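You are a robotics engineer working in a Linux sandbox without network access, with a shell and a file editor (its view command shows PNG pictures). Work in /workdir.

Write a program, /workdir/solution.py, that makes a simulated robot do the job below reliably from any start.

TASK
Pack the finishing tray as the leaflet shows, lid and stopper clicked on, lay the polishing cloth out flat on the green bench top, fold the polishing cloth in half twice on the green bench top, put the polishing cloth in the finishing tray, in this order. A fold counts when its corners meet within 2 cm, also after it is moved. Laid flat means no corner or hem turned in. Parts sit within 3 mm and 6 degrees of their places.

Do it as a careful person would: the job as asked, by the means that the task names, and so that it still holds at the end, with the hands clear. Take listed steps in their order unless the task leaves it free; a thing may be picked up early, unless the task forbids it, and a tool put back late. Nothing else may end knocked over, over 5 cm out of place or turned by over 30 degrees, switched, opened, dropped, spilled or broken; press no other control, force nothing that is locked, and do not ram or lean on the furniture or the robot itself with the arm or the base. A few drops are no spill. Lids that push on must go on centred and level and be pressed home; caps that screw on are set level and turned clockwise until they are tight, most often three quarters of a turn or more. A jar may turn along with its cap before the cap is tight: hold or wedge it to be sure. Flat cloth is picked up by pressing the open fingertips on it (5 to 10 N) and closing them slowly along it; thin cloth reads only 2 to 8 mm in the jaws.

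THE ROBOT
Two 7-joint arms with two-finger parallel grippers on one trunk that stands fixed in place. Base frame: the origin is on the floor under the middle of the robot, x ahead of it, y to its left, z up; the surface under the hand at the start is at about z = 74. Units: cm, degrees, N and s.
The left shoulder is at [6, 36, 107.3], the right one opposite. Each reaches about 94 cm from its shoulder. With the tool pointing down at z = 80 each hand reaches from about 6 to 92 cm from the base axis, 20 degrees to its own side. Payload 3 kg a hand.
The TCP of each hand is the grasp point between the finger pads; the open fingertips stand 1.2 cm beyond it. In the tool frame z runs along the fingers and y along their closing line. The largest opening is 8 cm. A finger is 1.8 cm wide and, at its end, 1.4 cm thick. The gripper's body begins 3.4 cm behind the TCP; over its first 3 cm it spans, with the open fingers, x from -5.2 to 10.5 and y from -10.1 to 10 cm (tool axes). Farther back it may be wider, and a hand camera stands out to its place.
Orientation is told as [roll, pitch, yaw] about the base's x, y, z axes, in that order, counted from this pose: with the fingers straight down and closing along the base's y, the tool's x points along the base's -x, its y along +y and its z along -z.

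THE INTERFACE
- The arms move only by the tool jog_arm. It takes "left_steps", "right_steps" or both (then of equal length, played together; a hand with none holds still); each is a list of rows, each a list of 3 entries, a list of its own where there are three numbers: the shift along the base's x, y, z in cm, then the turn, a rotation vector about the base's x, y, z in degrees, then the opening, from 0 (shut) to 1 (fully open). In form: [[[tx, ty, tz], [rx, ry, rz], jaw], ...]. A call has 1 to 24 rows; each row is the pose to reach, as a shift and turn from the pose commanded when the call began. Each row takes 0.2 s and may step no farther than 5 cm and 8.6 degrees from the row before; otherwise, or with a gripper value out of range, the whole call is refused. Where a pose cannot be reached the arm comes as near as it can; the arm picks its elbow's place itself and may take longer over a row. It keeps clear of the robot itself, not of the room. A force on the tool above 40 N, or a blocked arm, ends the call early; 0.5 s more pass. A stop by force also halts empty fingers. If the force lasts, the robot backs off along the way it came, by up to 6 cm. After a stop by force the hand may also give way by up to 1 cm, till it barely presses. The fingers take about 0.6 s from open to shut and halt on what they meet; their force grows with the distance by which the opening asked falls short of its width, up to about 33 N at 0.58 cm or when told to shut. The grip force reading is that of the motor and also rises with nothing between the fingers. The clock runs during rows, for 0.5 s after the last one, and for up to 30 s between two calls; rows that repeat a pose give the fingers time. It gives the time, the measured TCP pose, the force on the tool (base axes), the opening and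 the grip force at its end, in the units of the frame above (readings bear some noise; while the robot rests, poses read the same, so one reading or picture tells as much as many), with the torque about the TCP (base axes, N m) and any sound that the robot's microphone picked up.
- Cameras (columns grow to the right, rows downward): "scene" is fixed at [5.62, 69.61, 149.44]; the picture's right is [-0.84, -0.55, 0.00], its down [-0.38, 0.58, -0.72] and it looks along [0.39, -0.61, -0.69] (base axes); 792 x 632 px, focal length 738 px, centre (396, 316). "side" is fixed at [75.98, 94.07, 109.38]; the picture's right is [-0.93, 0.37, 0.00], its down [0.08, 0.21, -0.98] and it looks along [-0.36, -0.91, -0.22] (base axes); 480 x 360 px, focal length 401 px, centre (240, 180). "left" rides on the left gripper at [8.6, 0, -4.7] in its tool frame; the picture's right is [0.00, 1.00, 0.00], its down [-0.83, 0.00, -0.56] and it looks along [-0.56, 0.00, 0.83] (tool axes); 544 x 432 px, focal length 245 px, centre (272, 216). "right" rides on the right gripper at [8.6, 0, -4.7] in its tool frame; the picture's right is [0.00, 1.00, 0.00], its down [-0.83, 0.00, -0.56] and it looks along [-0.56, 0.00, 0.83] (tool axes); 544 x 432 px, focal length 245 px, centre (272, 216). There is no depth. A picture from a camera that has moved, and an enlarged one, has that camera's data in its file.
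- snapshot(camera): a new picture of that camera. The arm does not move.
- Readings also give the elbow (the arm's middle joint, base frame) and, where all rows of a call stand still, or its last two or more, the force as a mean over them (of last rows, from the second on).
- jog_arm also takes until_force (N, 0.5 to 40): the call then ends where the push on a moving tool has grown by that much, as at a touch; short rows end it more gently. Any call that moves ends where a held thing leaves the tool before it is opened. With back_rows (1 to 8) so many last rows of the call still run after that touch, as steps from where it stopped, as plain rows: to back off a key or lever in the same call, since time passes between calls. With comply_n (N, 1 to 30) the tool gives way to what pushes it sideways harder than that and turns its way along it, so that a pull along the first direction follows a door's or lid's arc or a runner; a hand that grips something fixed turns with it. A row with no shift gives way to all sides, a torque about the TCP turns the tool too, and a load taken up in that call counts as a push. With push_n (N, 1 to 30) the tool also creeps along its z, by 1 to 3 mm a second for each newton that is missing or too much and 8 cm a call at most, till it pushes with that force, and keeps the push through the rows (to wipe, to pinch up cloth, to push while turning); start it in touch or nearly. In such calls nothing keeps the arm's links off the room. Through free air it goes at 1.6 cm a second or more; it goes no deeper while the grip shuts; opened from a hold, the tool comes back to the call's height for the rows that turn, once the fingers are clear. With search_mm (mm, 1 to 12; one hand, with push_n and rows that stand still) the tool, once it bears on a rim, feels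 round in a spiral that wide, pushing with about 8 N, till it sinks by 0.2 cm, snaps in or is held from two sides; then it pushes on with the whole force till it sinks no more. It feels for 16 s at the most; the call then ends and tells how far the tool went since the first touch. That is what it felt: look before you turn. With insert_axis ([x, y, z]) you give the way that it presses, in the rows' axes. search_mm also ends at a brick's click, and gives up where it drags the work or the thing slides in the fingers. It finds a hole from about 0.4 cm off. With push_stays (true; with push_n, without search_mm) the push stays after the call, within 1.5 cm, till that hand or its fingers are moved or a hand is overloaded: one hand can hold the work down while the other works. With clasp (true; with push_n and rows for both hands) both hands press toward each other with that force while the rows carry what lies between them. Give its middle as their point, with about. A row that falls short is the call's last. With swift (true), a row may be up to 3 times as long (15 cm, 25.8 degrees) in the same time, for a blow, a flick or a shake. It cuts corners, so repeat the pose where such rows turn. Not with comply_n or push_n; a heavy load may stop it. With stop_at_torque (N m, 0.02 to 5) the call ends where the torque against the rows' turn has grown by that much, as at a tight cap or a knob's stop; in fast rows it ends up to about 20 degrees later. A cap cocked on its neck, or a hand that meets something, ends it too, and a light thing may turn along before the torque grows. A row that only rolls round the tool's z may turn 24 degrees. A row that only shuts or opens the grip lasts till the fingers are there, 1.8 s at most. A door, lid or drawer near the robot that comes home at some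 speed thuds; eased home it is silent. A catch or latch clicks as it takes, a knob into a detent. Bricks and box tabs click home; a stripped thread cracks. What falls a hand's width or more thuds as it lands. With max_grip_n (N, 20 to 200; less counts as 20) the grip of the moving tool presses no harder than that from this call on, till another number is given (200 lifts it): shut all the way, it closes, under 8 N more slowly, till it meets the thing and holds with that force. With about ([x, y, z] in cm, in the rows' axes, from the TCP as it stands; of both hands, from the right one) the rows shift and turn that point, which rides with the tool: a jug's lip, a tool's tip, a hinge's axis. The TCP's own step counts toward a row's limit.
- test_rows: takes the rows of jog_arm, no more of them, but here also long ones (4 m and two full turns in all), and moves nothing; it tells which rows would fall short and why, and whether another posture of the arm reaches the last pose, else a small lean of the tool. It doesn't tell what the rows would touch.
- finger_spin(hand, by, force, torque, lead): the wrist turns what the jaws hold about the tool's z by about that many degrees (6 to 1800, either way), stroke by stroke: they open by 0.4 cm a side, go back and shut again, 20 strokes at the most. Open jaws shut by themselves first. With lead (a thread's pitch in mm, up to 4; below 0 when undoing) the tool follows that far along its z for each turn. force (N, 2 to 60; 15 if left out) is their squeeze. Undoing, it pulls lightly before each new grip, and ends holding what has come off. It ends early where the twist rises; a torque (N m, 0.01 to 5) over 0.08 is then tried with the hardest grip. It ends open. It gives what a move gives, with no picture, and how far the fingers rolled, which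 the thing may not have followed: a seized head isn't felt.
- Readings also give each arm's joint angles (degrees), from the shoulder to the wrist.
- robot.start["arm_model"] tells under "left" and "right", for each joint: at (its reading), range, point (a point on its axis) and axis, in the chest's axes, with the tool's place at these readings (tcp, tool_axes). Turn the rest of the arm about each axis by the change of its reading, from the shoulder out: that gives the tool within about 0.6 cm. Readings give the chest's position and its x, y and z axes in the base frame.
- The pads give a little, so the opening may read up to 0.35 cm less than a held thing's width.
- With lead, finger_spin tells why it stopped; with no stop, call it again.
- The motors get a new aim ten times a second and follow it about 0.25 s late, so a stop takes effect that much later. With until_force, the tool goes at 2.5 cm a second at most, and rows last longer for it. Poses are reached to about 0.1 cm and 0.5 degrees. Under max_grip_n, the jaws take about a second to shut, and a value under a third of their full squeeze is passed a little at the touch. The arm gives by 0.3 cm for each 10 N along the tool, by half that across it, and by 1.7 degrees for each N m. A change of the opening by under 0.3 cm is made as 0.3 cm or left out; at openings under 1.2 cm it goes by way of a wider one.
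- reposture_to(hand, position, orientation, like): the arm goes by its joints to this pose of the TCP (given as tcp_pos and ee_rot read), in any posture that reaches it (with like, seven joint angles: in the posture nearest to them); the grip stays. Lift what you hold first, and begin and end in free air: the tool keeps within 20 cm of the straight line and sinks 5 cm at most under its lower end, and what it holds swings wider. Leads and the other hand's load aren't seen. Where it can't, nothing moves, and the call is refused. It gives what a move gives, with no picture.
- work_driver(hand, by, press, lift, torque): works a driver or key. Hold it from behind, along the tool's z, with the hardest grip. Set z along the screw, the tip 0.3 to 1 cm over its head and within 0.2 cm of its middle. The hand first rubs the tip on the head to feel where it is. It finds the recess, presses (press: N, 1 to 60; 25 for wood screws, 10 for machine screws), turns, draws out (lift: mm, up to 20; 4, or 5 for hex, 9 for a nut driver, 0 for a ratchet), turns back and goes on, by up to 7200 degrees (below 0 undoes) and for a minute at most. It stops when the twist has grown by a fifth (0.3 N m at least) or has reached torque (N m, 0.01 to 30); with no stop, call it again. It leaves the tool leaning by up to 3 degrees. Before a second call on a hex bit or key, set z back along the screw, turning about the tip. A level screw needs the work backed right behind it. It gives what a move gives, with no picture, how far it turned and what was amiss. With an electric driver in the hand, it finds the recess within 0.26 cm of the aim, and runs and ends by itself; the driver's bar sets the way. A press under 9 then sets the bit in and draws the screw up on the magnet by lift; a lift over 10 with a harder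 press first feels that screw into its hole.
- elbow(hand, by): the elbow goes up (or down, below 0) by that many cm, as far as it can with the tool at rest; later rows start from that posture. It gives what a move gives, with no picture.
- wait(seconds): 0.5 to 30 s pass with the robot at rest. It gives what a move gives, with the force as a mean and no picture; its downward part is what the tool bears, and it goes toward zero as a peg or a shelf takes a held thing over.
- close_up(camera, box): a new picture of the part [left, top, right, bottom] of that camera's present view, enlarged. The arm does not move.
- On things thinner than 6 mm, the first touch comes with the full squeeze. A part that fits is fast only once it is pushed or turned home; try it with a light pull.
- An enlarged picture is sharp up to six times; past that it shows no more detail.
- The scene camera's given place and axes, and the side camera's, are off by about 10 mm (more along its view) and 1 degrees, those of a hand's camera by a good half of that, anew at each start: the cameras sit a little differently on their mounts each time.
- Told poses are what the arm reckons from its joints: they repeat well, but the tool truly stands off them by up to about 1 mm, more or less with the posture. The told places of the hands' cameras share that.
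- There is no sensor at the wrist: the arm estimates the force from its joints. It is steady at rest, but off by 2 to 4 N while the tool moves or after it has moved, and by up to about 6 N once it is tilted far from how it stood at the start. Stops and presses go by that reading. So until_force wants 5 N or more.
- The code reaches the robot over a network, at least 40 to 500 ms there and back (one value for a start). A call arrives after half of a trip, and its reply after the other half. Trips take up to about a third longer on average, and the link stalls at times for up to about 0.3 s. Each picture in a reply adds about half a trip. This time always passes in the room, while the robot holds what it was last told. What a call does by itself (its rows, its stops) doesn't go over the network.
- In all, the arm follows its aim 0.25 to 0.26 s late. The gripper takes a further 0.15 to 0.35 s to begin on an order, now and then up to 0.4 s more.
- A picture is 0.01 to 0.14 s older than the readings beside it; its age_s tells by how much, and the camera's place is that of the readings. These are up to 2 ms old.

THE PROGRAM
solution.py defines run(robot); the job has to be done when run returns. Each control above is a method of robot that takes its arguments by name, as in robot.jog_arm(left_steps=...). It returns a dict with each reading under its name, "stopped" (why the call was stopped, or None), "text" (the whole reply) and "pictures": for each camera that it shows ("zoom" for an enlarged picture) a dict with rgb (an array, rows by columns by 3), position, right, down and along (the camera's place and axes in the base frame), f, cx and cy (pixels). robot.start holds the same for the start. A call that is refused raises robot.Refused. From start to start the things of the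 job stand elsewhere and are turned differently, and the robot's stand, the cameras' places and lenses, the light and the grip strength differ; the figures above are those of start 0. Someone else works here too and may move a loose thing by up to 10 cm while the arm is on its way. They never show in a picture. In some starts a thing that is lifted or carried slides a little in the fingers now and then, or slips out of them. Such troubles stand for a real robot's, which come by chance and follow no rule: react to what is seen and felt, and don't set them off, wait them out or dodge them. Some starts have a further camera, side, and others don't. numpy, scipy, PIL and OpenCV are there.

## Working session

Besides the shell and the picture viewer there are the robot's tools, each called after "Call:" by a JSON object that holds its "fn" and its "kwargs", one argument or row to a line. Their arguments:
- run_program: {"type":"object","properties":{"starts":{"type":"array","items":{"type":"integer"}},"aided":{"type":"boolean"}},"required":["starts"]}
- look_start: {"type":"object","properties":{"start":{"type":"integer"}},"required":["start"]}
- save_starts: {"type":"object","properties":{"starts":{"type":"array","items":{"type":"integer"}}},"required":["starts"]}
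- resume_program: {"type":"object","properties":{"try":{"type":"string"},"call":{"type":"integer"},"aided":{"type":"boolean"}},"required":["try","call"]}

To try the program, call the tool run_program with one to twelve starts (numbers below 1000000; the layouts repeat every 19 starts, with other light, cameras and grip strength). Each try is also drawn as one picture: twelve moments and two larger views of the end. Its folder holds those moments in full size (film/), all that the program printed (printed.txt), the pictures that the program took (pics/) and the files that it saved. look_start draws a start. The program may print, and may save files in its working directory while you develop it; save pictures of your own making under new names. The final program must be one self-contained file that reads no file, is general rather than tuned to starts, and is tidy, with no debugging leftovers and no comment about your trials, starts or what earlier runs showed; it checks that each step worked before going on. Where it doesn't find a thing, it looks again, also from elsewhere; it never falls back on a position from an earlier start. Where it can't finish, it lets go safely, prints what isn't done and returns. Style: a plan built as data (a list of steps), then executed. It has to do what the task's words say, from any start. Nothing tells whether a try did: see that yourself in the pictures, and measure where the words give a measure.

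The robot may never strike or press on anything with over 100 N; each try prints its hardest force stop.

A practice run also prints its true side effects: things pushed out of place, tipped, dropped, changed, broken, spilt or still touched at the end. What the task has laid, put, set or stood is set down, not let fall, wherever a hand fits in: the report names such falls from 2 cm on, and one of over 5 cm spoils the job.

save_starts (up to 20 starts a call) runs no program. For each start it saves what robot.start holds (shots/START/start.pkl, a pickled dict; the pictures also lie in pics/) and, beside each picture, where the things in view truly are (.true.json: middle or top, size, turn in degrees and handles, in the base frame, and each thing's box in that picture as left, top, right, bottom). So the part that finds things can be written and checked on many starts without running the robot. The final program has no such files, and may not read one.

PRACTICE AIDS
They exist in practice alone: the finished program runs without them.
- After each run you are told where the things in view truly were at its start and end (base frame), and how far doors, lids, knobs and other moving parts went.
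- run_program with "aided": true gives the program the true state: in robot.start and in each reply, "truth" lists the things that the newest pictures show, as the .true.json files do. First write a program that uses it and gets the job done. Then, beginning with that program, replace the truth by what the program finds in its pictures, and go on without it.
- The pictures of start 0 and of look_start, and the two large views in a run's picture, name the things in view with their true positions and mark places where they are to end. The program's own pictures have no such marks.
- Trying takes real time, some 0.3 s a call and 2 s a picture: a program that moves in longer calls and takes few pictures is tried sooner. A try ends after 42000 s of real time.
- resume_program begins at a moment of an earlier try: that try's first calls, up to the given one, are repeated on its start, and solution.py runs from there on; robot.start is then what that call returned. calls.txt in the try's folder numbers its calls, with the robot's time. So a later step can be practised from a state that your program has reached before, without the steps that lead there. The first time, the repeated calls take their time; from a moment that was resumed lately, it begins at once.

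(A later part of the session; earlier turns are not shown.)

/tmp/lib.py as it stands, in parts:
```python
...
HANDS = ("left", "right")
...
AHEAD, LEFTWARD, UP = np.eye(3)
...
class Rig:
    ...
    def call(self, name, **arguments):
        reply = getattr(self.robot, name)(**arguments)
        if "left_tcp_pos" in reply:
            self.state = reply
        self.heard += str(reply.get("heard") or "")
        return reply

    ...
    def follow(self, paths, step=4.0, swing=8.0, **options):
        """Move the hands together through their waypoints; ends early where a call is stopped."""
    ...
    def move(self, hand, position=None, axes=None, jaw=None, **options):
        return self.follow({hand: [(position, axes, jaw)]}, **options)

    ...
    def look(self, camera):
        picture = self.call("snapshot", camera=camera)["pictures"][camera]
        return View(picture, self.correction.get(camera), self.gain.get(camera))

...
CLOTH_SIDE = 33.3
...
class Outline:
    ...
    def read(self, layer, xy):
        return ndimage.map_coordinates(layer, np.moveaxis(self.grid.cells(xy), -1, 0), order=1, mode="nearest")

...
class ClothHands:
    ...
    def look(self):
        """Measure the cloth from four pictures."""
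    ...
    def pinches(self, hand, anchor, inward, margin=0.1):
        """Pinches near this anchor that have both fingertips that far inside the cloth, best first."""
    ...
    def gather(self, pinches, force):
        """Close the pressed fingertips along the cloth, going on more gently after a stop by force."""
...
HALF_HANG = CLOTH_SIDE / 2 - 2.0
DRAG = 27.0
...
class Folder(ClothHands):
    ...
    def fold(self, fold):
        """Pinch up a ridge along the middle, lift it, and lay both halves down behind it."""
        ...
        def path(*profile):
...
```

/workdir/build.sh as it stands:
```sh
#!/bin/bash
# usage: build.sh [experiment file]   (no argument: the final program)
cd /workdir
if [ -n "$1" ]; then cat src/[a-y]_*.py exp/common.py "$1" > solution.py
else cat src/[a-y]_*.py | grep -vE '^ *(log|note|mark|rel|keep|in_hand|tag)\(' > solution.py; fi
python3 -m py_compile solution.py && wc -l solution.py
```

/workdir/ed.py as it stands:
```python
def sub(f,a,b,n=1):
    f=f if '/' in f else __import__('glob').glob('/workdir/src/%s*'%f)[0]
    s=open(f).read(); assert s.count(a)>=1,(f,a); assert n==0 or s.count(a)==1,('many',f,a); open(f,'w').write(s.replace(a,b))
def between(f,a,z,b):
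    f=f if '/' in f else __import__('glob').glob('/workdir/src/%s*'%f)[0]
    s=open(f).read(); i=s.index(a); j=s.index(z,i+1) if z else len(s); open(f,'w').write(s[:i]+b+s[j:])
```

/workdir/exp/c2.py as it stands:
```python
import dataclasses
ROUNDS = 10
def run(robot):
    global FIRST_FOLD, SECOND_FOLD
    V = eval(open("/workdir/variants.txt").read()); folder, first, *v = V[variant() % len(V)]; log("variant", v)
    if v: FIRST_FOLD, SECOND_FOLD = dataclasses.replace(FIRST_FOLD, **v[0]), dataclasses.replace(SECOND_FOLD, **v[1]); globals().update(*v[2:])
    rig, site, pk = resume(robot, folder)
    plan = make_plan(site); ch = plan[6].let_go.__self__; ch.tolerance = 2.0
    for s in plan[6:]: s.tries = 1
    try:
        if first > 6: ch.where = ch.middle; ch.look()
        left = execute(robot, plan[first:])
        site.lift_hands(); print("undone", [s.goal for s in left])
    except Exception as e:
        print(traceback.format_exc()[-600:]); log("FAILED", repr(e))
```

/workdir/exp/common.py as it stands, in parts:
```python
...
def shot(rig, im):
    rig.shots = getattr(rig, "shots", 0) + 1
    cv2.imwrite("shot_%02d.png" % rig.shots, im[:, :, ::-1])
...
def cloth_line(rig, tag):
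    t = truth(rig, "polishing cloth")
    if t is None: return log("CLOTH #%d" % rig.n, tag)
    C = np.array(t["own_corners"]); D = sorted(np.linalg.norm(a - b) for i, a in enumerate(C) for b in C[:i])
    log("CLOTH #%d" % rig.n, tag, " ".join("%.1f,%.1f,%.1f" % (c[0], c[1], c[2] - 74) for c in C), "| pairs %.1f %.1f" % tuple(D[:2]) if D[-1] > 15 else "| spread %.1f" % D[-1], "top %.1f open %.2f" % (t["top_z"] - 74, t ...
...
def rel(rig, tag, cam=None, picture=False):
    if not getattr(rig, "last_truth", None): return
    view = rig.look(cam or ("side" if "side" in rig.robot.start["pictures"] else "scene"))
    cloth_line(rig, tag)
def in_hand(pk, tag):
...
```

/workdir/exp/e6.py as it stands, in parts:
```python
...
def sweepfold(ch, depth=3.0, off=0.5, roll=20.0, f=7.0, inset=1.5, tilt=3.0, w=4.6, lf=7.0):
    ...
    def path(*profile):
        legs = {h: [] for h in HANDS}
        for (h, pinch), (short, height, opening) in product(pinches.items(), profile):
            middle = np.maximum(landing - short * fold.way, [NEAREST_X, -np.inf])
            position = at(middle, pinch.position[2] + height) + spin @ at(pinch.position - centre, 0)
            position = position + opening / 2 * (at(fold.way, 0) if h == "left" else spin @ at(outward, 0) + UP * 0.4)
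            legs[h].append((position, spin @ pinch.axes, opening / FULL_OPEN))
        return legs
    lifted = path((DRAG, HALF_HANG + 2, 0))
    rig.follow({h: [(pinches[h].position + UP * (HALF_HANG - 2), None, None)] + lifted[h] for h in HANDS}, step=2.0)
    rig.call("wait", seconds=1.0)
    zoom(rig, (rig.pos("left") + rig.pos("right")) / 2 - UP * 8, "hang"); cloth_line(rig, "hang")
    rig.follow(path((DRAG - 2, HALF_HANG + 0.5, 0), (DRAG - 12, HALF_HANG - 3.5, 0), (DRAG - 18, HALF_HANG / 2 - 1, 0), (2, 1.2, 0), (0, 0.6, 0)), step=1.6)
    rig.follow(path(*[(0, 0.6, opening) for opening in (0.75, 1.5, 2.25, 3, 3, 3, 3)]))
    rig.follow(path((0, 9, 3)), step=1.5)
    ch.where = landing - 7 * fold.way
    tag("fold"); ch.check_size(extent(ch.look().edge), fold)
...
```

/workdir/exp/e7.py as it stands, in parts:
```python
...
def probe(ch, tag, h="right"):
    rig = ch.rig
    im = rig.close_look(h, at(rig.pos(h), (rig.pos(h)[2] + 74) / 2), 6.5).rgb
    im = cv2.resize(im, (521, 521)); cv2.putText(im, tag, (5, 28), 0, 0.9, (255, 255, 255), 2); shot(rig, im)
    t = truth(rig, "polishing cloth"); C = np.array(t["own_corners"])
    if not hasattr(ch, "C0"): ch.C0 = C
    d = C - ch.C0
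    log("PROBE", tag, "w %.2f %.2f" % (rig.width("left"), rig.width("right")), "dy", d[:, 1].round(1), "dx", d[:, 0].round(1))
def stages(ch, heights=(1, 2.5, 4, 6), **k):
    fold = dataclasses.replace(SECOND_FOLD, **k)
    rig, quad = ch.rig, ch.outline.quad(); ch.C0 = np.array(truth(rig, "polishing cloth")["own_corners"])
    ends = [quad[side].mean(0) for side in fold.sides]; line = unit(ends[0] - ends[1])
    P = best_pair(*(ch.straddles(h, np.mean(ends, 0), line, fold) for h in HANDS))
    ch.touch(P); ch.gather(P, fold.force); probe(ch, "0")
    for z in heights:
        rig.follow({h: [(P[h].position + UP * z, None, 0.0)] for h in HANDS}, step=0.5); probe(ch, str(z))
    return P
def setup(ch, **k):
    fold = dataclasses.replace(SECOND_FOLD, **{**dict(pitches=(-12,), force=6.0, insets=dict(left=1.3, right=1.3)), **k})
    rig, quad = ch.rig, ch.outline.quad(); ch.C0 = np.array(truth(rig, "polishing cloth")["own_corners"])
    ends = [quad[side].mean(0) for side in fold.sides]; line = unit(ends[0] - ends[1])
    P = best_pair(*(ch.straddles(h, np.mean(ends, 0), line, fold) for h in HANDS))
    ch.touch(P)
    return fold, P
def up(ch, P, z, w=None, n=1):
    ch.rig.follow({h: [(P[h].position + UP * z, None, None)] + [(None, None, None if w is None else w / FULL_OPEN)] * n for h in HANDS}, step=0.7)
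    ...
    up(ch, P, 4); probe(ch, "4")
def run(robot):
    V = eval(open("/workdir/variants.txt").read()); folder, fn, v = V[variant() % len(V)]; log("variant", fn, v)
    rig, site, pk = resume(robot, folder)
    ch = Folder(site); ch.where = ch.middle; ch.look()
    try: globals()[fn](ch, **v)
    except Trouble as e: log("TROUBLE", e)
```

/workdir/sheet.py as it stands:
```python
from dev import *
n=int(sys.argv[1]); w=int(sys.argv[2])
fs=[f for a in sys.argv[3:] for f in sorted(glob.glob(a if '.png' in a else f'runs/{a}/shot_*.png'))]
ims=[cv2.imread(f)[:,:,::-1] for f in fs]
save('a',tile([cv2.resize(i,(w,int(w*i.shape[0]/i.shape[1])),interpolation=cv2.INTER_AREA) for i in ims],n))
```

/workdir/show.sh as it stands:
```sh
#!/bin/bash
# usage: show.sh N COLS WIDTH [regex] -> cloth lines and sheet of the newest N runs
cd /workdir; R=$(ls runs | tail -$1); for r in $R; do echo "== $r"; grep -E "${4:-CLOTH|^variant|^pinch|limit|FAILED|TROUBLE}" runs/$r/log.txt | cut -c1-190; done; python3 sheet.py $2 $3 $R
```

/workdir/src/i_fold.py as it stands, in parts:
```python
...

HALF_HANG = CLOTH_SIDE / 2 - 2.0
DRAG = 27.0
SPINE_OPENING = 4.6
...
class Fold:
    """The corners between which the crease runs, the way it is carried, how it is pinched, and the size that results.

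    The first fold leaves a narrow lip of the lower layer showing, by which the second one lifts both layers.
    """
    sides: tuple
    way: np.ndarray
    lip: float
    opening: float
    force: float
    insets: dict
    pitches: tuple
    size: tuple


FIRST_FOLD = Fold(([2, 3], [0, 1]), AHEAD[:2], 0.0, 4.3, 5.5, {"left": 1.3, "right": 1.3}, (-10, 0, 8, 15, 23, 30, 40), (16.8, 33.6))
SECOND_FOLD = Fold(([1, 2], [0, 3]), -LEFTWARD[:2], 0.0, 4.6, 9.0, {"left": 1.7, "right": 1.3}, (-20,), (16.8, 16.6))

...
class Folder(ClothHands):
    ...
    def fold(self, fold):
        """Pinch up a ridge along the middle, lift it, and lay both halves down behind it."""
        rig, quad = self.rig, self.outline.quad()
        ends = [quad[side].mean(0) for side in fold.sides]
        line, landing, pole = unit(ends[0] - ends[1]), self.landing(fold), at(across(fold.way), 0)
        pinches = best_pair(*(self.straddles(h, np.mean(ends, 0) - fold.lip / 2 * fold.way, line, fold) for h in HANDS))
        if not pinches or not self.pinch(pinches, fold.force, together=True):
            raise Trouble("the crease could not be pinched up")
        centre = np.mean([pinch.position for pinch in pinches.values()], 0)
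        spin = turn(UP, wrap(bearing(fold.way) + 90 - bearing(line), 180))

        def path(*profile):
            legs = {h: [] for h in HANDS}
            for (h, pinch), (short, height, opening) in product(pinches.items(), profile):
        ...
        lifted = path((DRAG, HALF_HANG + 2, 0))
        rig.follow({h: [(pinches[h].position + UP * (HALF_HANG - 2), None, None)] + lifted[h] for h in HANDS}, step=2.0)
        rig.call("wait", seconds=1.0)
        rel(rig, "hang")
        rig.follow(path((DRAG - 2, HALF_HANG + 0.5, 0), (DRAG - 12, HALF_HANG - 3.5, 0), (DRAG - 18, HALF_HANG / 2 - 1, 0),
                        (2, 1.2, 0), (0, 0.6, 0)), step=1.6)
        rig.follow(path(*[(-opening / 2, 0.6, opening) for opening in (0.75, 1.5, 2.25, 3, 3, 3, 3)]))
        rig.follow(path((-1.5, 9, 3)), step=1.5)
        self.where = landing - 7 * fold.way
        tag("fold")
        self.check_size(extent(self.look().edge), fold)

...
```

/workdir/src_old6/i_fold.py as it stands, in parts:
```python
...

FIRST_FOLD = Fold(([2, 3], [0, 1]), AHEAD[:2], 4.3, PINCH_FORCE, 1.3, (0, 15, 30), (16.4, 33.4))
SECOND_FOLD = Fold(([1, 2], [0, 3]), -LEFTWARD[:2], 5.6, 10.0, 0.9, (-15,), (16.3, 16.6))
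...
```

Call:
{"fn": "resume_program", "kwargs": {
  "try": "106_start4",
  "call": 322,
  "aided": true
}}

```text
start 4: the program ran to its end; ended at 670 s after 23 calls; force stops 0; side effects: polishing cloth is still touched; picture: runs/108_start4/film.png
truly, at the start (base frame, cm): wax tin middle [46.9, 28.8, 76.0], turned 95.0 degrees; teak oil bottle middle [62.5, 27.2, 78.1], turned 109.0 degrees; cork rubbing block middle [50.4, 2.7, 75.8], turned -119.0 degrees; wax tin lid middle [39.9, 18.5, 74.6], turned -78.0 degrees; bottle stopper middle [55.4, 25.5, 75.2], turned 103.0 degrees; polishing cloth middle [75.5, 12.7, 75.8], its own corners [[68.7, 18.2, 74.1], [64.8, 8.3, 74.3], [86.6, 14.8, 74.3], [83.4, 20.5, 74.1]], 25% lying open; green bench top top [63.5, -15.0, 74.0], turned -90.0 degrees; finishing tray top [48.5, -48.0, 74.6], turned -90.0 degrees; leaflet middle [80.6, -20.0, 87.3], turned -88.0 degrees; finishing tray middle [52.0, -48.0, 75.4], turned -90.0 degrees
truly, at the end (base frame, cm): wax tin middle [63.2, -40.5, 77.2], turned 117.0 degrees; teak oil bottle middle [63.2, -48.3, 79.3], turned 75.0 degrees; cork rubbing block middle [63.1, -55.6, 77.0], turned -90.0 degrees; wax tin lid middle [63.2, -40.5, 79.0], turned -116.0 degrees; bottle stopper middle [63.2, -48.3, 83.4], turned 73.0 degrees; polishing cloth middle [50.7, -5.8, 75.2], its own corners [[44.4, 8.4, 74.2], [41.9, -18.5, 74.5], [42.2, -20.1, 74.1], [44.3, 8.8, 74.1]], 41% lying open; green bench top top [63.5, -15.0, 74.0], turned -90.0 degrees; finishing tray top [48.5, -48.0, 74.6], turned -90.0 degrees; leaflet middle [80.6, -20.0, 87.3], turned -88.0 degrees; finishing tray middle [52.0, -48.0, 75.4], turned -90.0 degrees
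```

Call:
{"fn": "resume_program", "kwargs": {
  "try": "106_start4",
  "call": 322,
  "aided": true
}}

```text
start 4: the program ran to its end; ended at 680 s after 24 calls; force stops 0; side effects: polishing cloth is still touched; picture: runs/109_start4/film.png
truly, at the start (base frame, cm): wax tin middle [46.9, 28.8, 76.0], turned 95.0 degrees; teak oil bottle middle [62.5, 27.2, 78.1], turned 109.0 degrees; cork rubbing block middle [50.4, 2.7, 75.8], turned -119.0 degrees; wax tin lid middle [39.9, 18.5, 74.6], turned -78.0 degrees; bottle stopper middle [55.4, 25.5, 75.2], turned 103.0 degrees; polishing cloth middle [75.5, 12.7, 75.8], its own corners [[68.7, 18.2, 74.1], [64.8, 8.3, 74.3], [86.6, 14.8, 74.3], [83.4, 20.5, 74.1]], 25% lying open; green bench top top [63.5, -15.0, 74.0], turned -90.0 degrees; finishing tray top [48.5, -48.0, 74.6], turned -90.0 degrees; leaflet middle [80.6, -20.0, 87.3], turned -88.0 degrees; finishing tray middle [52.0, -48.0, 75.4], turned -90.0 degrees
truly, at the end (base frame, cm): wax tin middle [63.2, -40.5, 77.2], turned 117.0 degrees; teak oil bottle middle [63.2, -48.3, 79.3], turned 75.0 degrees; cork rubbing block middle [63.1, -55.6, 77.0], turned -90.0 degrees; wax tin lid middle [63.2, -40.5, 79.0], turned -116.0 degrees; bottle stopper middle [63.2, -48.3, 83.4], turned 73.0 degrees; polishing cloth middle [50.7, -6.1, 75.7], its own corners [[41.6, 4.5, 74.1], [43.3, -18.1, 74.5], [44.1, -20.1, 74.1], [43.4, 7.3, 74.1]], 39% lying open; green bench top top [63.5, -15.0, 74.0], turned -90.0 degrees; finishing tray top [48.5, -48.0, 74.6], turned -90.0 degrees; leaflet middle [80.6, -20.0, 87.3], turned -88.0 degrees; finishing tray middle [52.0, -48.0, 75.4], turned -90.0 degrees
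```

```bash
cd /workdir && rm runs/10[789]_start4/shot_01.png; ./show.sh 3 6 320 "PROBE|variant|TROUBLE|limit"
```

```text
== 107_start4
variant stages {'heights': (4,), 'pitches': (-12,), 'force': 6.0, 'opening': 7.0, 'insets': {'left': 1.3, 'right': 1.5}}
PROBE 0 w 0.45 0.28 dy [-3.5  3.4  3.4 -3.3] dx [ 0.  -0.1 -0.2  0. ]
PROBE 4 w 0.45 0.28 dy [-4.9  4.2  4.2 -4.8] dx [-0.2  0.4  0.4 -0.2]
== 108_start4
variant strokes {'opening': 7.0, 'insets': {'left': 1.3, 'right': 1.5}}
PROBE stroke w 4.84 4.84 dy [-1.1  1.1  1.2 -1.1] dx [ 0.1 -0.1 -0.2  0.1]
PROBE lifted w 4.54 4.54 dy [-1.2  1.1  1.1 -1.1] dx [ 0.   0.  -0.1  0. ]
PROBE 0 w 0.22 1.20 dy [-2.6  2.7  2.2 -2.5] dx [ 0.8 -0.2 -0.1  0.7]
PROBE 4 w 0.22 1.18 dy [-2.3  3.7  2.7 -2.2] dx [ 2.  -0.4 -0.1  1.8]
== 109_start4
variant regrip {'insets': {'left': 1.3, 'right': 2.0}}
PROBE lifted w 0.25 0.20 dy [-2.9  2.4  1.6 -1.9] dx [-0.1  0.8  1.3  0.5]
PROBE open w 5.49 5.46 dy [-3.2  2.6  1.8 -2.2] dx [0.  0.8 1.3 0.5]
PROBE low w 5.49 5.46 dy [-3.2  2.6  1.8 -2.2] dx [0.  0.8 1.3 0.5]
PROBE 0 w 0.28 0.50 dy [-4.1  2.8  1.8 -2.3] dx [-0.5  1.   1.7  1. ]
PROBE 4 w 0.28 0.22 dy [-6.2  4.1  2.7 -3.7] dx [-0.8  1.   1.8  0.9]
```

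View /workdir/v/a.png

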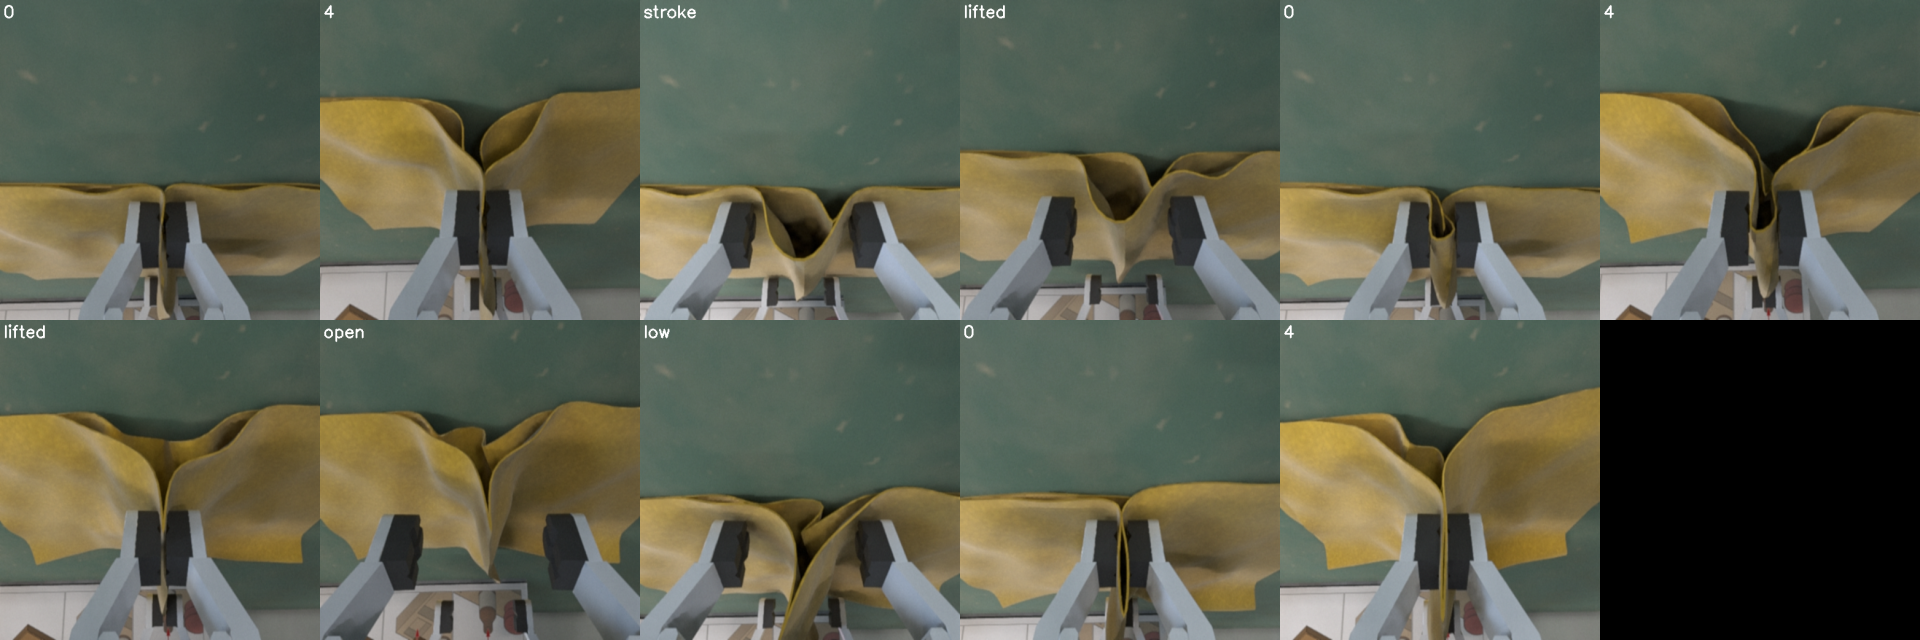

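```bash
cd /workdir && cat > /tmp/e.py <<'EOF'
from ed import *
sub('i_','''HALF_HANG = CLOTH_SIDE / 2 - 2.0
''','')
sub('i_','''and the size that results.

    The first fold leaves a narrow lip of the lower layer showing, by which the second one lifts both layers.
    """''','''and the size that results.

    The second fold is pinched from a wide opening, which gives the lower layer room to rise with the upper one.
    """''')
sub('i_','    lip: float\n','')
sub('i_','AHEAD[:2], 0.0, 4.3','AHEAD[:2], 4.3')
sub('i_','-LEFTWARD[:2], 0.0, 4.6, 9.0, {"left": 1.7, "right": 1.3}, (-20,)','-LEFTWARD[:2], 7.2, 6.0, {"left": 1.3, "right": 1.4}, (-12, -16, -20)')
sub('i_','np.mean(ends, 0) - fold.lip / 2 * fold.way, line','np.mean(ends, 0), line')
between('i_','        lifted = path((DRAG, HALF_HANG','        self.where = landing - 7','''        hang, free = (CLOTH_SIDE - fold.opening) / 2, fold.opening / 2 + 1
        lifted = path((DRAG, hang + 2, 0))
        rig.follow({h: [(pinches[h].position + UP * (hang - 2), None, None)] + lifted[h] for h in HANDS}, step=2.0)
        rig.call("wait", seconds=1.0)
        rel(rig, "hang")
        rig.follow(path((DRAG - 2, hang + 0.5, 0), (DRAG - 12, hang - 3.5, 0), (DRAG - 18, hang / 2 - 1, 0),
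                        (2, 1.2, 0), (0, 0.6, 0)), step=1.6)
        rig.follow(path(*[(-opening / 2, 0.6, opening) for opening in np.minimum(np.arange(0.75, free + 2.5, 0.75), free)]))
        rig.follow(path((-free / 2, 9, free)), step=1.5)
''')
EOF
PYTHONPATH=. python3 /tmp/e.py && python3 - <<'EOF'
s=open('/workdir/exp/common.py').read()
s=s.replace('''    view = rig.look(cam or ("side" if "side" in rig.robot.start["pictures"] else "scene"))
    cloth_line(rig, tag)''','''    if tag in ("hang", "swept"):
        im = cv2.resize(rig.look("right").rgb[:, 56:488], (521, 521)); cv2.putText(im, tag, (5, 28), 0, 0.9, (255, 255, 255), 2); shot(rig, im)
    else: rig.look(cam or ("side" if "side" in rig.robot.start["pictures"] else "scene"))
    cloth_line(rig, tag)''')
open('/workdir/exp/common.py','w').write(s)
EOF
./build.sh exp/c2.py && echo 0 > variant.txt && cat > variants.txt <<'EOF'
[('095_start4',8,{},{}),
('095_start4',8,{},dict(opening=6.2)),
('095_start4',8,{},dict(opening=7.9,force=8))]
EOF
```

```text
2341 solution.py
```

Call:
{"fn": "resume_program", "kwargs": {
  "try": "109_start4",
  "call": 322,
  "aided": true
}}

```text
start 4: the program ran to its end; ended at 690 s after 30 calls; force stops 0; side effects: none; picture: runs/110_start4/film.png
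truly, at the start (base frame, cm): wax tin middle [46.9, 28.8, 76.0], turned 95.0 degrees; teak oil bottle middle [62.5, 27.2, 78.1], turned 109.0 degrees; cork rubbing block middle [50.4, 2.7, 75.8], turned -119.0 degrees; wax tin lid middle [39.9, 18.5, 74.6], turned -78.0 degrees; bottle stopper middle [55.4, 25.5, 75.2], turned 103.0 degrees; polishing cloth middle [75.5, 12.7, 75.8], its own corners [[68.7, 18.2, 74.1], [64.8, 8.3, 74.3], [86.6, 14.8, 74.3], [83.4, 20.5, 74.1]], 25% lying open; green bench top top [63.5, -15.0, 74.0], turned -90.0 degrees; finishing tray top [48.5, -48.0, 74.6], turned -90.0 degrees; leaflet middle [80.6, -20.0, 87.3], turned -88.0 degrees; finishing tray middle [52.0, -48.0, 75.4], turned -90.0 degrees
truly, at the end (base frame, cm): wax tin middle [63.2, -40.5, 77.2], turned 117.0 degrees; teak oil bottle middle [63.2, -48.3, 79.3], turned 75.0 degrees; cork rubbing block middle [63.1, -55.6, 77.0], turned -90.0 degrees; wax tin lid middle [63.2, -40.5, 79.0], turned -116.0 degrees; bottle stopper middle [63.2, -48.3, 83.4], turned 73.0 degrees; polishing cloth middle [49.4, -16.7, 74.5], its own corners [[42.4, -8.2, 74.1], [41.1, -9.7, 74.1], [45.0, -8.9, 74.1], [46.4, -5.8, 74.1]], 28% lying open; green bench top top [63.5, -15.0, 74.0], turned -90.0 degrees; finishing tray top [48.5, -48.0, 74.6], turned -90.0 degrees
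Could not fold the cloth in half again: the cloth's corners do not meet
undone ['fold the cloth in half again', 'put the cloth in the tray']
```

Call:
{"fn": "resume_program", "kwargs": {
  "try": "109_start4",
  "call": 322,
  "aided": true
}}

```text
start 4: the program ran to its end; ended at 687 s after 30 calls; force stops 0; side effects: none; picture: runs/111_start4/film.png
truly, at the start (base frame, cm): wax tin middle [46.9, 28.8, 76.0], turned 95.0 degrees; teak oil bottle middle [62.5, 27.2, 78.1], turned 109.0 degrees; cork rubbing block middle [50.4, 2.7, 75.8], turned -119.0 degrees; wax tin lid middle [39.9, 18.5, 74.6], turned -78.0 degrees; bottle stopper middle [55.4, 25.5, 75.2], turned 103.0 degrees; polishing cloth middle [75.5, 12.7, 75.8], its own corners [[68.7, 18.2, 74.1], [64.8, 8.3, 74.3], [86.6, 14.8, 74.3], [83.4, 20.5, 74.1]], 25% lying open; green bench top top [63.5, -15.0, 74.0], turned -90.0 degrees; finishing tray top [48.5, -48.0, 74.6], turned -90.0 degrees; leaflet middle [80.6, -20.0, 87.3], turned -88.0 degrees; finishing tray middle [52.0, -48.0, 75.4], turned -90.0 degrees
truly, at the end (base frame, cm): wax tin middle [63.2, -40.5, 77.2], turned 117.0 degrees; teak oil bottle middle [63.2, -48.3, 79.3], turned 75.0 degrees; cork rubbing block middle [63.1, -55.6, 77.0], turned -90.0 degrees; wax tin lid middle [63.2, -40.5, 79.0], turned -116.0 degrees; bottle stopper middle [63.2, -48.3, 83.4], turned 73.0 degrees; polishing cloth middle [49.5, -15.3, 74.8], its own corners [[39.1, -10.0, 74.1], [39.9, -9.5, 74.1], [45.3, -9.4, 74.1], [48.7, -3.0, 74.1]], 31% lying open; green bench top top [63.5, -15.0, 74.0], turned -90.0 degrees; finishing tray top [48.5, -48.0, 74.6], turned -90.0 degrees
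Could not fold the cloth in half again: the cloth's corners do not meet
undone ['fold the cloth in half again', 'put the cloth in the tray']
```

Call:
{"fn": "resume_program", "kwargs": {
  "try": "109_start4",
  "call": 322,
  "aided": true
}}

```text
start 4: the program ran to its end; ended at 721 s after 43 calls; force stops 0; side effects: none; picture: runs/112_start4/film.png
truly, at the start (base frame, cm): wax tin middle [46.9, 28.8, 76.0], turned 95.0 degrees; teak oil bottle middle [62.5, 27.2, 78.1], turned 109.0 degrees; cork rubbing block middle [50.4, 2.7, 75.8], turned -119.0 degrees; wax tin lid middle [39.9, 18.5, 74.6], turned -78.0 degrees; bottle stopper middle [55.4, 25.5, 75.2], turned 103.0 degrees; polishing cloth middle [75.5, 12.7, 75.8], its own corners [[68.7, 18.2, 74.1], [64.8, 8.3, 74.3], [86.6, 14.8, 74.3], [83.4, 20.5, 74.1]], 25% lying open; green bench top top [63.5, -15.0, 74.0], turned -90.0 degrees; finishing tray top [48.5, -48.0, 74.6], turned -90.0 degrees; leaflet middle [80.6, -20.0, 87.3], turned -88.0 degrees; finishing tray middle [52.0, -48.0, 75.4], turned -90.0 degrees
truly, at the end (base frame, cm): wax tin middle [63.2, -40.5, 77.2], turned 117.0 degrees; teak oil bottle middle [63.2, -48.3, 79.3], turned 75.0 degrees; cork rubbing block middle [63.1, -55.6, 77.0], turned -90.0 degrees; wax tin lid middle [63.2, -40.5, 79.0], turned -116.0 degrees; bottle stopper middle [63.2, -48.3, 83.4], turned 73.0 degrees; polishing cloth middle [49.2, -47.1, 75.0], its own corners [[41.8, -39.3, 74.9], [41.5, -39.1, 74.7], [42.8, -37.8, 74.7], [41.6, -39.2, 74.8]], 26% lying open; green bench top top [63.5, -15.0, 74.0], turned -90.0 degrees; finishing tray top [48.5, -48.0, 74.6], turned -90.0 degrees; finishing tray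 middle [52.0, -48.0, 75.4], turned -90.0 degrees; water bottle middle [51.0, 82.5, 105.4], turned 0.0 degrees; leaflet middle [80.6, -20.0, 87.3], turned -88.0 degrees; double groove rail middle [61.0, -80.5, 75.1], turned 0.0 degrees; double groove rail middle [54.0, -80.5, 75.1], turned 0.0 degrees; single groove rail middle [47.0, -80.5, 75.1], turned 0.0 degrees
undone []
```

```bash
cd /workdir && rm runs/11[012]_start4/shot_01.png; ./show.sh 3 5 384 "CLOTH.*(hang|fold|swept|tray)|variant|^pinched|^size|TROUBLE|limit|FAILED"
```

```text
== 110_start4
variant [{}, {}]
pinched 0.28 1.15
CLOTH #19 hang 41.7,5.3,1.3 40.9,3.7,1.8 44.0,1.8,0.1 46.1,7.9,0.1 | spread 6.9 top 18.5 open 0.07
CLOTH #30 look2 fold A0.27 slack 12.4 ext [17.7 19.1] 42.4,-8.2,0.1 41.1,-9.7,0.1 45.0,-8.9,0.1 46.4,-5.8,0.1 | spread 6.6 top 2.3 open 0.28
size [17.7  19.05] excess [0.9  2.45]
TROUBLE fold the cloth in half again the cloth's corners do not meet
== 111_start4
variant [{}, {'opening': 6.2}]
pinched 0.22 0.22
CLOTH #19 hang 38.8,6.3,4.0 39.1,4.2,2.4 44.3,0.7,0.1 46.5,7.9,0.1 | spread 8.8 top 17.9 open 0.11
CLOTH #30 look2 fold A0.29 slack 13.6 ext [19.9 21.6] 39.1,-10.0,0.1 39.9,-9.5,0.1 45.3,-9.4,0.1 48.7,-3.0,0.1 | spread 11.9 top 2.7 open 0.31
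size [19.91 21.61] excess [3.11 5.01]
TROUBLE fold the cloth in half again the cloth's corners do not meet
== 112_start4
variant [{}, {'opening': 7.9, 'force': 8}]
pinched 0.28 0.28
CLOTH #19 hang 40.2,5.2,2.0 40.8,-0.3,3.3 41.6,2.8,0.3 39.7,5.0,1.5 | spread 5.7 top 18.1 open 0.08
CLOTH #30 look2 fold A0.25 slack 12.3 ext [17.  17.2] 40.0,-9.5,0.2 41.7,-14.9,0.1 41.2,-9.4,0.1 39.8,-9.4,0.1 | spread 5.8 top 2.5 open 0.27
size [17.01 17.19] excess [0.21 0.59]
CLOTH #33 tray 40.0,-9.5,0.2 41.7,-14.9,0.1 41.2,-9.4,0.1 39.8,-9.4,0.1 | spread 5.8 top 2.5 open 0.27
pinched 0.25
CLOTH #39 swept 40.0,-9.8,0.2 41.7,-13.9,0.1 41.5,-8.2,0.1 40.2,-9.2,0.1 | spread 5.7 top 4.0 open 0.24
CLOTH #43 tray 41.8,-39.3,0.9 41.5,-39.1,0.7 42.8,-37.8,0.7 41.6,-39.2,0.8 | spread 1.8 top 2.7 open 0.26
size [16.74 17.24] excess [-0.06  0.64]
```

View /workdir/v/a.png

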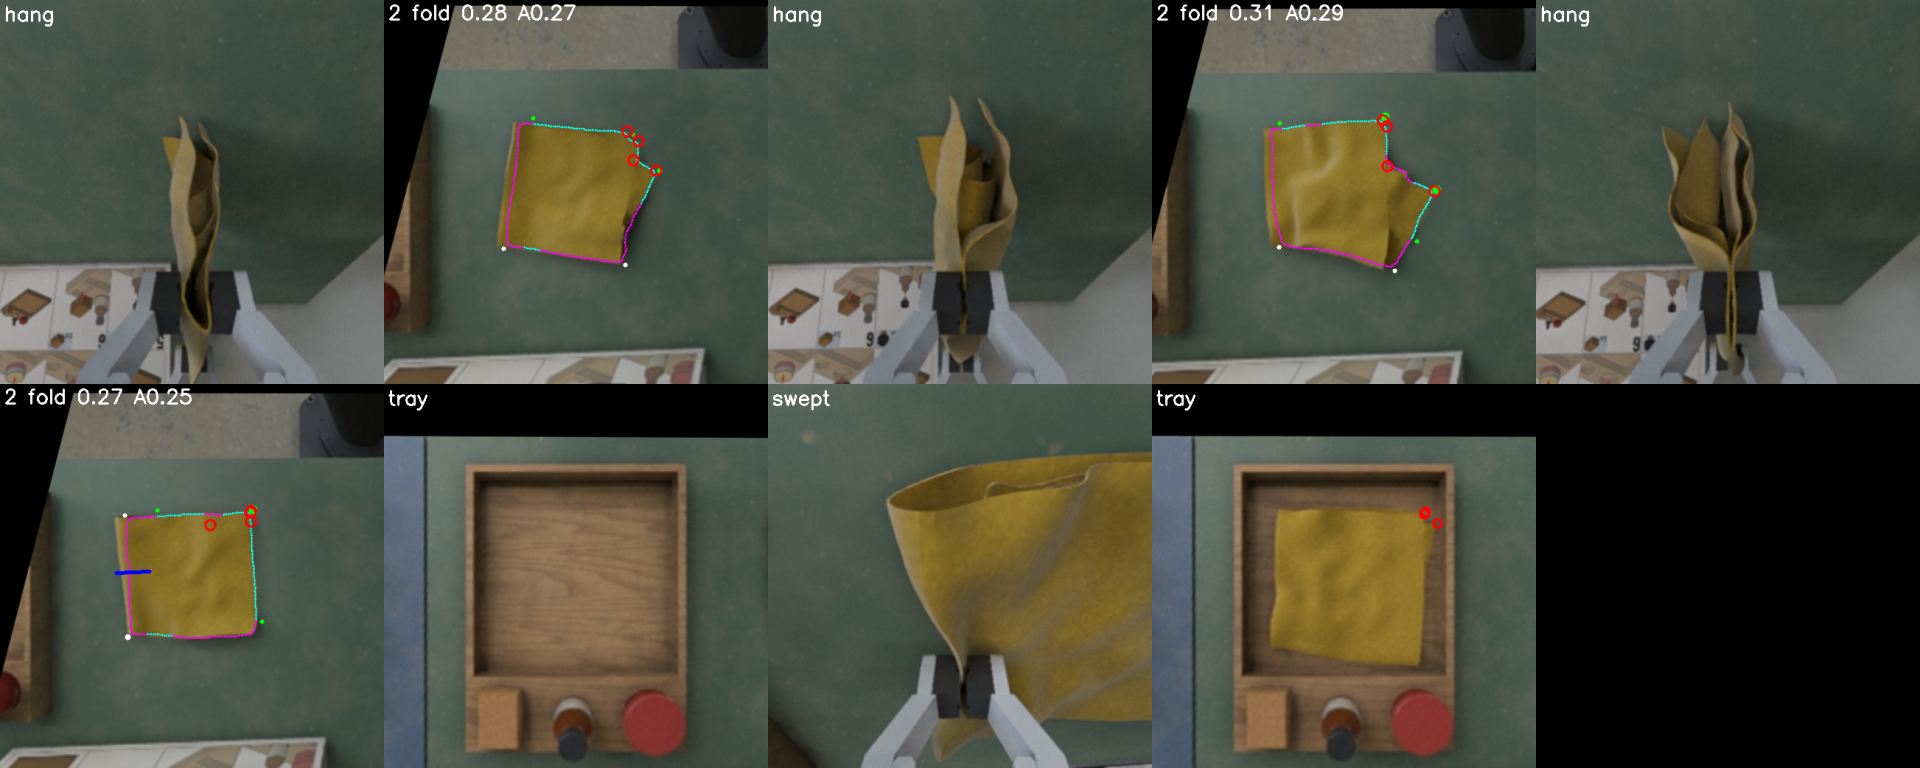

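```bash
cd /workdir && python3 - <<'EOF'
s=open('exp/e7.py').read()
s=s.replace("def run(robot):",'''def seed(ch, heights=(2, 4, 6), pull=0.0, back=None, **k):
    fold, P = setup(ch, **k); rig = ch.rig
    rig.move("right", P["right"].position + UP * 2.0)
    ch.gather({"left": P["left"]}, fold.force); probe(ch, "L0")
    for z in heights:
        rig.move("left", P["left"].position + UP * z - AHEAD * (z * z / 33 - pull * z / heights[-1]), step=0.5); probe(ch, "L%s" % z)
    if back is not None: rig.move("left", P["left"].position + UP * back + AHEAD * pull, step=0.5)
    for h in HANDS: P[h].position += AHEAD * pull
    rig.move("right", P["right"].position + UP * 0.1, step=0.3); probe(ch, "down")
    ch.gather({"right": P["right"]}, fold.force)
    up(ch, P, 5); probe(ch, "5")
def run(robot):''')
open('exp/e7.py','w').write(s)
EOF
./build.sh exp/e7.py && echo 0 > variant.txt && cat > variants.txt <<'EOF'
[('095_start4','seed',dict(opening=4.2,heights=(3,6))),
('095_start4','stages',dict(heights=(4,),pitches=(-12,),force=7.0,opening=3.9,insets=dict(left=1.2,right=1.3))),
('095_start4','stages',dict(heights=(4,),pitches=(-12,),force=7.0,opening=4.2,insets=dict(left=0.8,right=1.0)))]
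EOF
```

```text
2383 solution.py
```

Call:
{"fn": "resume_program", "kwargs": {
  "try": "112_start4",
  "call": 322,
  "aided": true
}}

```text
start 4: the program ran to its end; ended at 670 s after 25 calls; force stops 0; side effects: polishing cloth is still touched; picture: runs/113_start4/film.png
truly, at the start (base frame, cm): wax tin middle [46.9, 28.8, 76.0], turned 95.0 degrees; teak oil bottle middle [62.5, 27.2, 78.1], turned 109.0 degrees; cork rubbing block middle [50.4, 2.7, 75.8], turned -119.0 degrees; wax tin lid middle [39.9, 18.5, 74.6], turned -78.0 degrees; bottle stopper middle [55.4, 25.5, 75.2], turned 103.0 degrees; polishing cloth middle [75.5, 12.7, 75.8], its own corners [[68.7, 18.2, 74.1], [64.8, 8.3, 74.3], [86.6, 14.8, 74.3], [83.4, 20.5, 74.1]], 25% lying open; green bench top top [63.5, -15.0, 74.0], turned -90.0 degrees; finishing tray top [48.5, -48.0, 74.6], turned -90.0 degrees; leaflet middle [80.6, -20.0, 87.3], turned -88.0 degrees; finishing tray middle [52.0, -48.0, 75.4], turned -90.0 degrees
truly, at the end (base frame, cm): wax tin middle [63.2, -40.5, 77.2], turned 117.0 degrees; teak oil bottle middle [63.2, -48.3, 79.3], turned 75.0 degrees; cork rubbing block middle [63.1, -55.6, 77.0], turned -90.0 degrees; wax tin lid middle [63.2, -40.5, 79.0], turned -116.0 degrees; bottle stopper middle [63.2, -48.3, 83.4], turned 73.0 degrees; polishing cloth middle [51.0, -5.6, 75.6], its own corners [[44.0, 7.7, 74.1], [43.6, -18.1, 74.5], [44.3, -19.7, 74.1], [44.2, 8.1, 74.1]], 38% lying open; green bench top top [63.5, -15.0, 74.0], turned -90.0 degrees; finishing tray top [48.5, -48.0, 74.6], turned -90.0 degrees; leaflet middle [80.6, -20.0, 87.3], turned -88.0 degrees; finishing tray middle [52.0, -48.0, 75.4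], turned -90.0 degrees
```

Call:
{"fn": "resume_program", "kwargs": {
  "try": "112_start4",
  "call": 322,
  "aided": true
}}

```text
start 4: the program ran to its end; ended at 665 s after 17 calls; force stops 0; side effects: polishing cloth is still touched; picture: runs/114_start4/film.png
truly, at the start (base frame, cm): wax tin middle [46.9, 28.8, 76.0], turned 95.0 degrees; teak oil bottle middle [62.5, 27.2, 78.1], turned 109.0 degrees; cork rubbing block middle [50.4, 2.7, 75.8], turned -119.0 degrees; wax tin lid middle [39.9, 18.5, 74.6], turned -78.0 degrees; bottle stopper middle [55.4, 25.5, 75.2], turned 103.0 degrees; polishing cloth middle [75.5, 12.7, 75.8], its own corners [[68.7, 18.2, 74.1], [64.8, 8.3, 74.3], [86.6, 14.8, 74.3], [83.4, 20.5, 74.1]], 25% lying open; green bench top top [63.5, -15.0, 74.0], turned -90.0 degrees; finishing tray top [48.5, -48.0, 74.6], turned -90.0 degrees; leaflet middle [80.6, -20.0, 87.3], turned -88.0 degrees; finishing tray middle [52.0, -48.0, 75.4], turned -90.0 degrees
truly, at the end (base frame, cm): wax tin middle [63.2, -40.5, 77.2], turned 117.0 degrees; teak oil bottle middle [63.2, -48.3, 79.3], turned 75.0 degrees; cork rubbing block middle [63.1, -55.6, 77.0], turned -90.0 degrees; wax tin lid middle [63.2, -40.5, 79.0], turned -116.0 degrees; bottle stopper middle [63.2, -48.3, 83.4], turned 73.0 degrees; polishing cloth middle [50.3, -5.9, 75.0], its own corners [[42.3, 7.9, 74.1], [43.0, -20.1, 74.5], [43.1, -20.9, 74.1], [42.7, 8.6, 74.1]], 44% lying open; green bench top top [63.5, -15.0, 74.0], turned -90.0 degrees; finishing tray top [48.5, -48.0, 74.6], turned -90.0 degrees; leaflet middle [80.6, -20.0, 87.3], turned -88.0 degrees; finishing tray middle [52.0, -48.0, 75.4], turned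 -90.0 degrees
```

Call:
{"fn": "resume_program", "kwargs": {
  "try": "112_start4",
  "call": 322,
  "aided": true
}}

```text
start 4: the program ran to its end; ended at 663 s after 17 calls; force stops 0; side effects: polishing cloth is still touched; picture: runs/115_start4/film.png
truly, at the start (base frame, cm): wax tin middle [46.9, 28.8, 76.0], turned 95.0 degrees; teak oil bottle middle [62.5, 27.2, 78.1], turned 109.0 degrees; cork rubbing block middle [50.4, 2.7, 75.8], turned -119.0 degrees; wax tin lid middle [39.9, 18.5, 74.6], turned -78.0 degrees; bottle stopper middle [55.4, 25.5, 75.2], turned 103.0 degrees; polishing cloth middle [75.5, 12.7, 75.8], its own corners [[68.7, 18.2, 74.1], [64.8, 8.3, 74.3], [86.6, 14.8, 74.3], [83.4, 20.5, 74.1]], 25% lying open; green bench top top [63.5, -15.0, 74.0], turned -90.0 degrees; finishing tray top [48.5, -48.0, 74.6], turned -90.0 degrees; leaflet middle [80.6, -20.0, 87.3], turned -88.0 degrees; finishing tray middle [52.0, -48.0, 75.4], turned -90.0 degrees
truly, at the end (base frame, cm): wax tin middle [63.2, -40.5, 77.2], turned 117.0 degrees; teak oil bottle middle [63.2, -48.3, 79.3], turned 75.0 degrees; cork rubbing block middle [63.1, -55.6, 77.0], turned -90.0 degrees; wax tin lid middle [63.2, -40.5, 79.0], turned -116.0 degrees; bottle stopper middle [63.2, -48.3, 83.4], turned 73.0 degrees; polishing cloth middle [50.3, -5.8, 75.0], its own corners [[42.2, 7.9, 74.1], [42.9, -19.7, 74.5], [42.8, -20.4, 74.1], [42.3, 8.5, 74.1]], 43% lying open; green bench top top [63.5, -15.0, 74.0], turned -90.0 degrees; finishing tray top [48.5, -48.0, 74.6], turned -90.0 degrees; leaflet middle [80.6, -20.0, 87.3], turned -88.0 degrees; finishing tray middle [52.0, -48.0, 75.4], turned -90.0 degrees
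```

```bash
cd /workdir && rm runs/11[345]_start4/shot_01.png; ./show.sh 3 5 384 "PROBE|variant|TROUBLE|limit"
```

```text
== 113_start4
variant seed {'opening': 4.2, 'heights': (3, 6)}
PROBE L0 w 0.25 4.17 dy [-0.3  0.3  0.3 -0.3] dx [1.8 1.8 1.8 1.8]
PROBE L3 w 0.25 4.17 dy [-0.3  0.5  0.5 -0.2] dx [1.9 2.2 2.2 1.9]
PROBE L6 w 0.25 4.17 dy [-1.2  1.3  1.3 -1.2] dx [3.1 3.4 3.5 3.2]
PROBE down w 0.25 4.17 dy [-1.3  1.3  1.4 -1.3] dx [3.1 3.4 3.5 3.2]
PROBE 5 w 0.25 0.22 dy [-3.   4.1  3.1 -2.9] dx [1.6 1.3 2.  1.7]
== 114_start4
variant stages {'heights': (4,), 'pitches': (-12,), 'force': 7.0, 'opening': 3.9, 'insets': {'left': 1.2, 'right': 1.3}}
PROBE 0 w 0.25 0.17 dy [-1.7  1.6  1.4 -1.5] dx [0.3 0.  0.  0.4]
PROBE 4 w 0.25 0.17 dy [-2.8  2.1  1.9 -2.4] dx [-0.1  0.7  0.8  0.2]
== 115_start4
variant stages {'heights': (4,), 'pitches': (-12,), 'force': 7.0, 'opening': 4.2, 'insets': {'left': 0.8, 'right': 1.0}}
PROBE 0 w 0.39 0.22 dy [-1.8  1.9  1.9 -1.6] dx [ 0.2 -0.1 -0.2  0.2]
PROBE 4 w 0.34 0.20 dy [-2.8  2.5  2.4 -2.5] dx [-0.2  0.6  0.5 -0.2]
```

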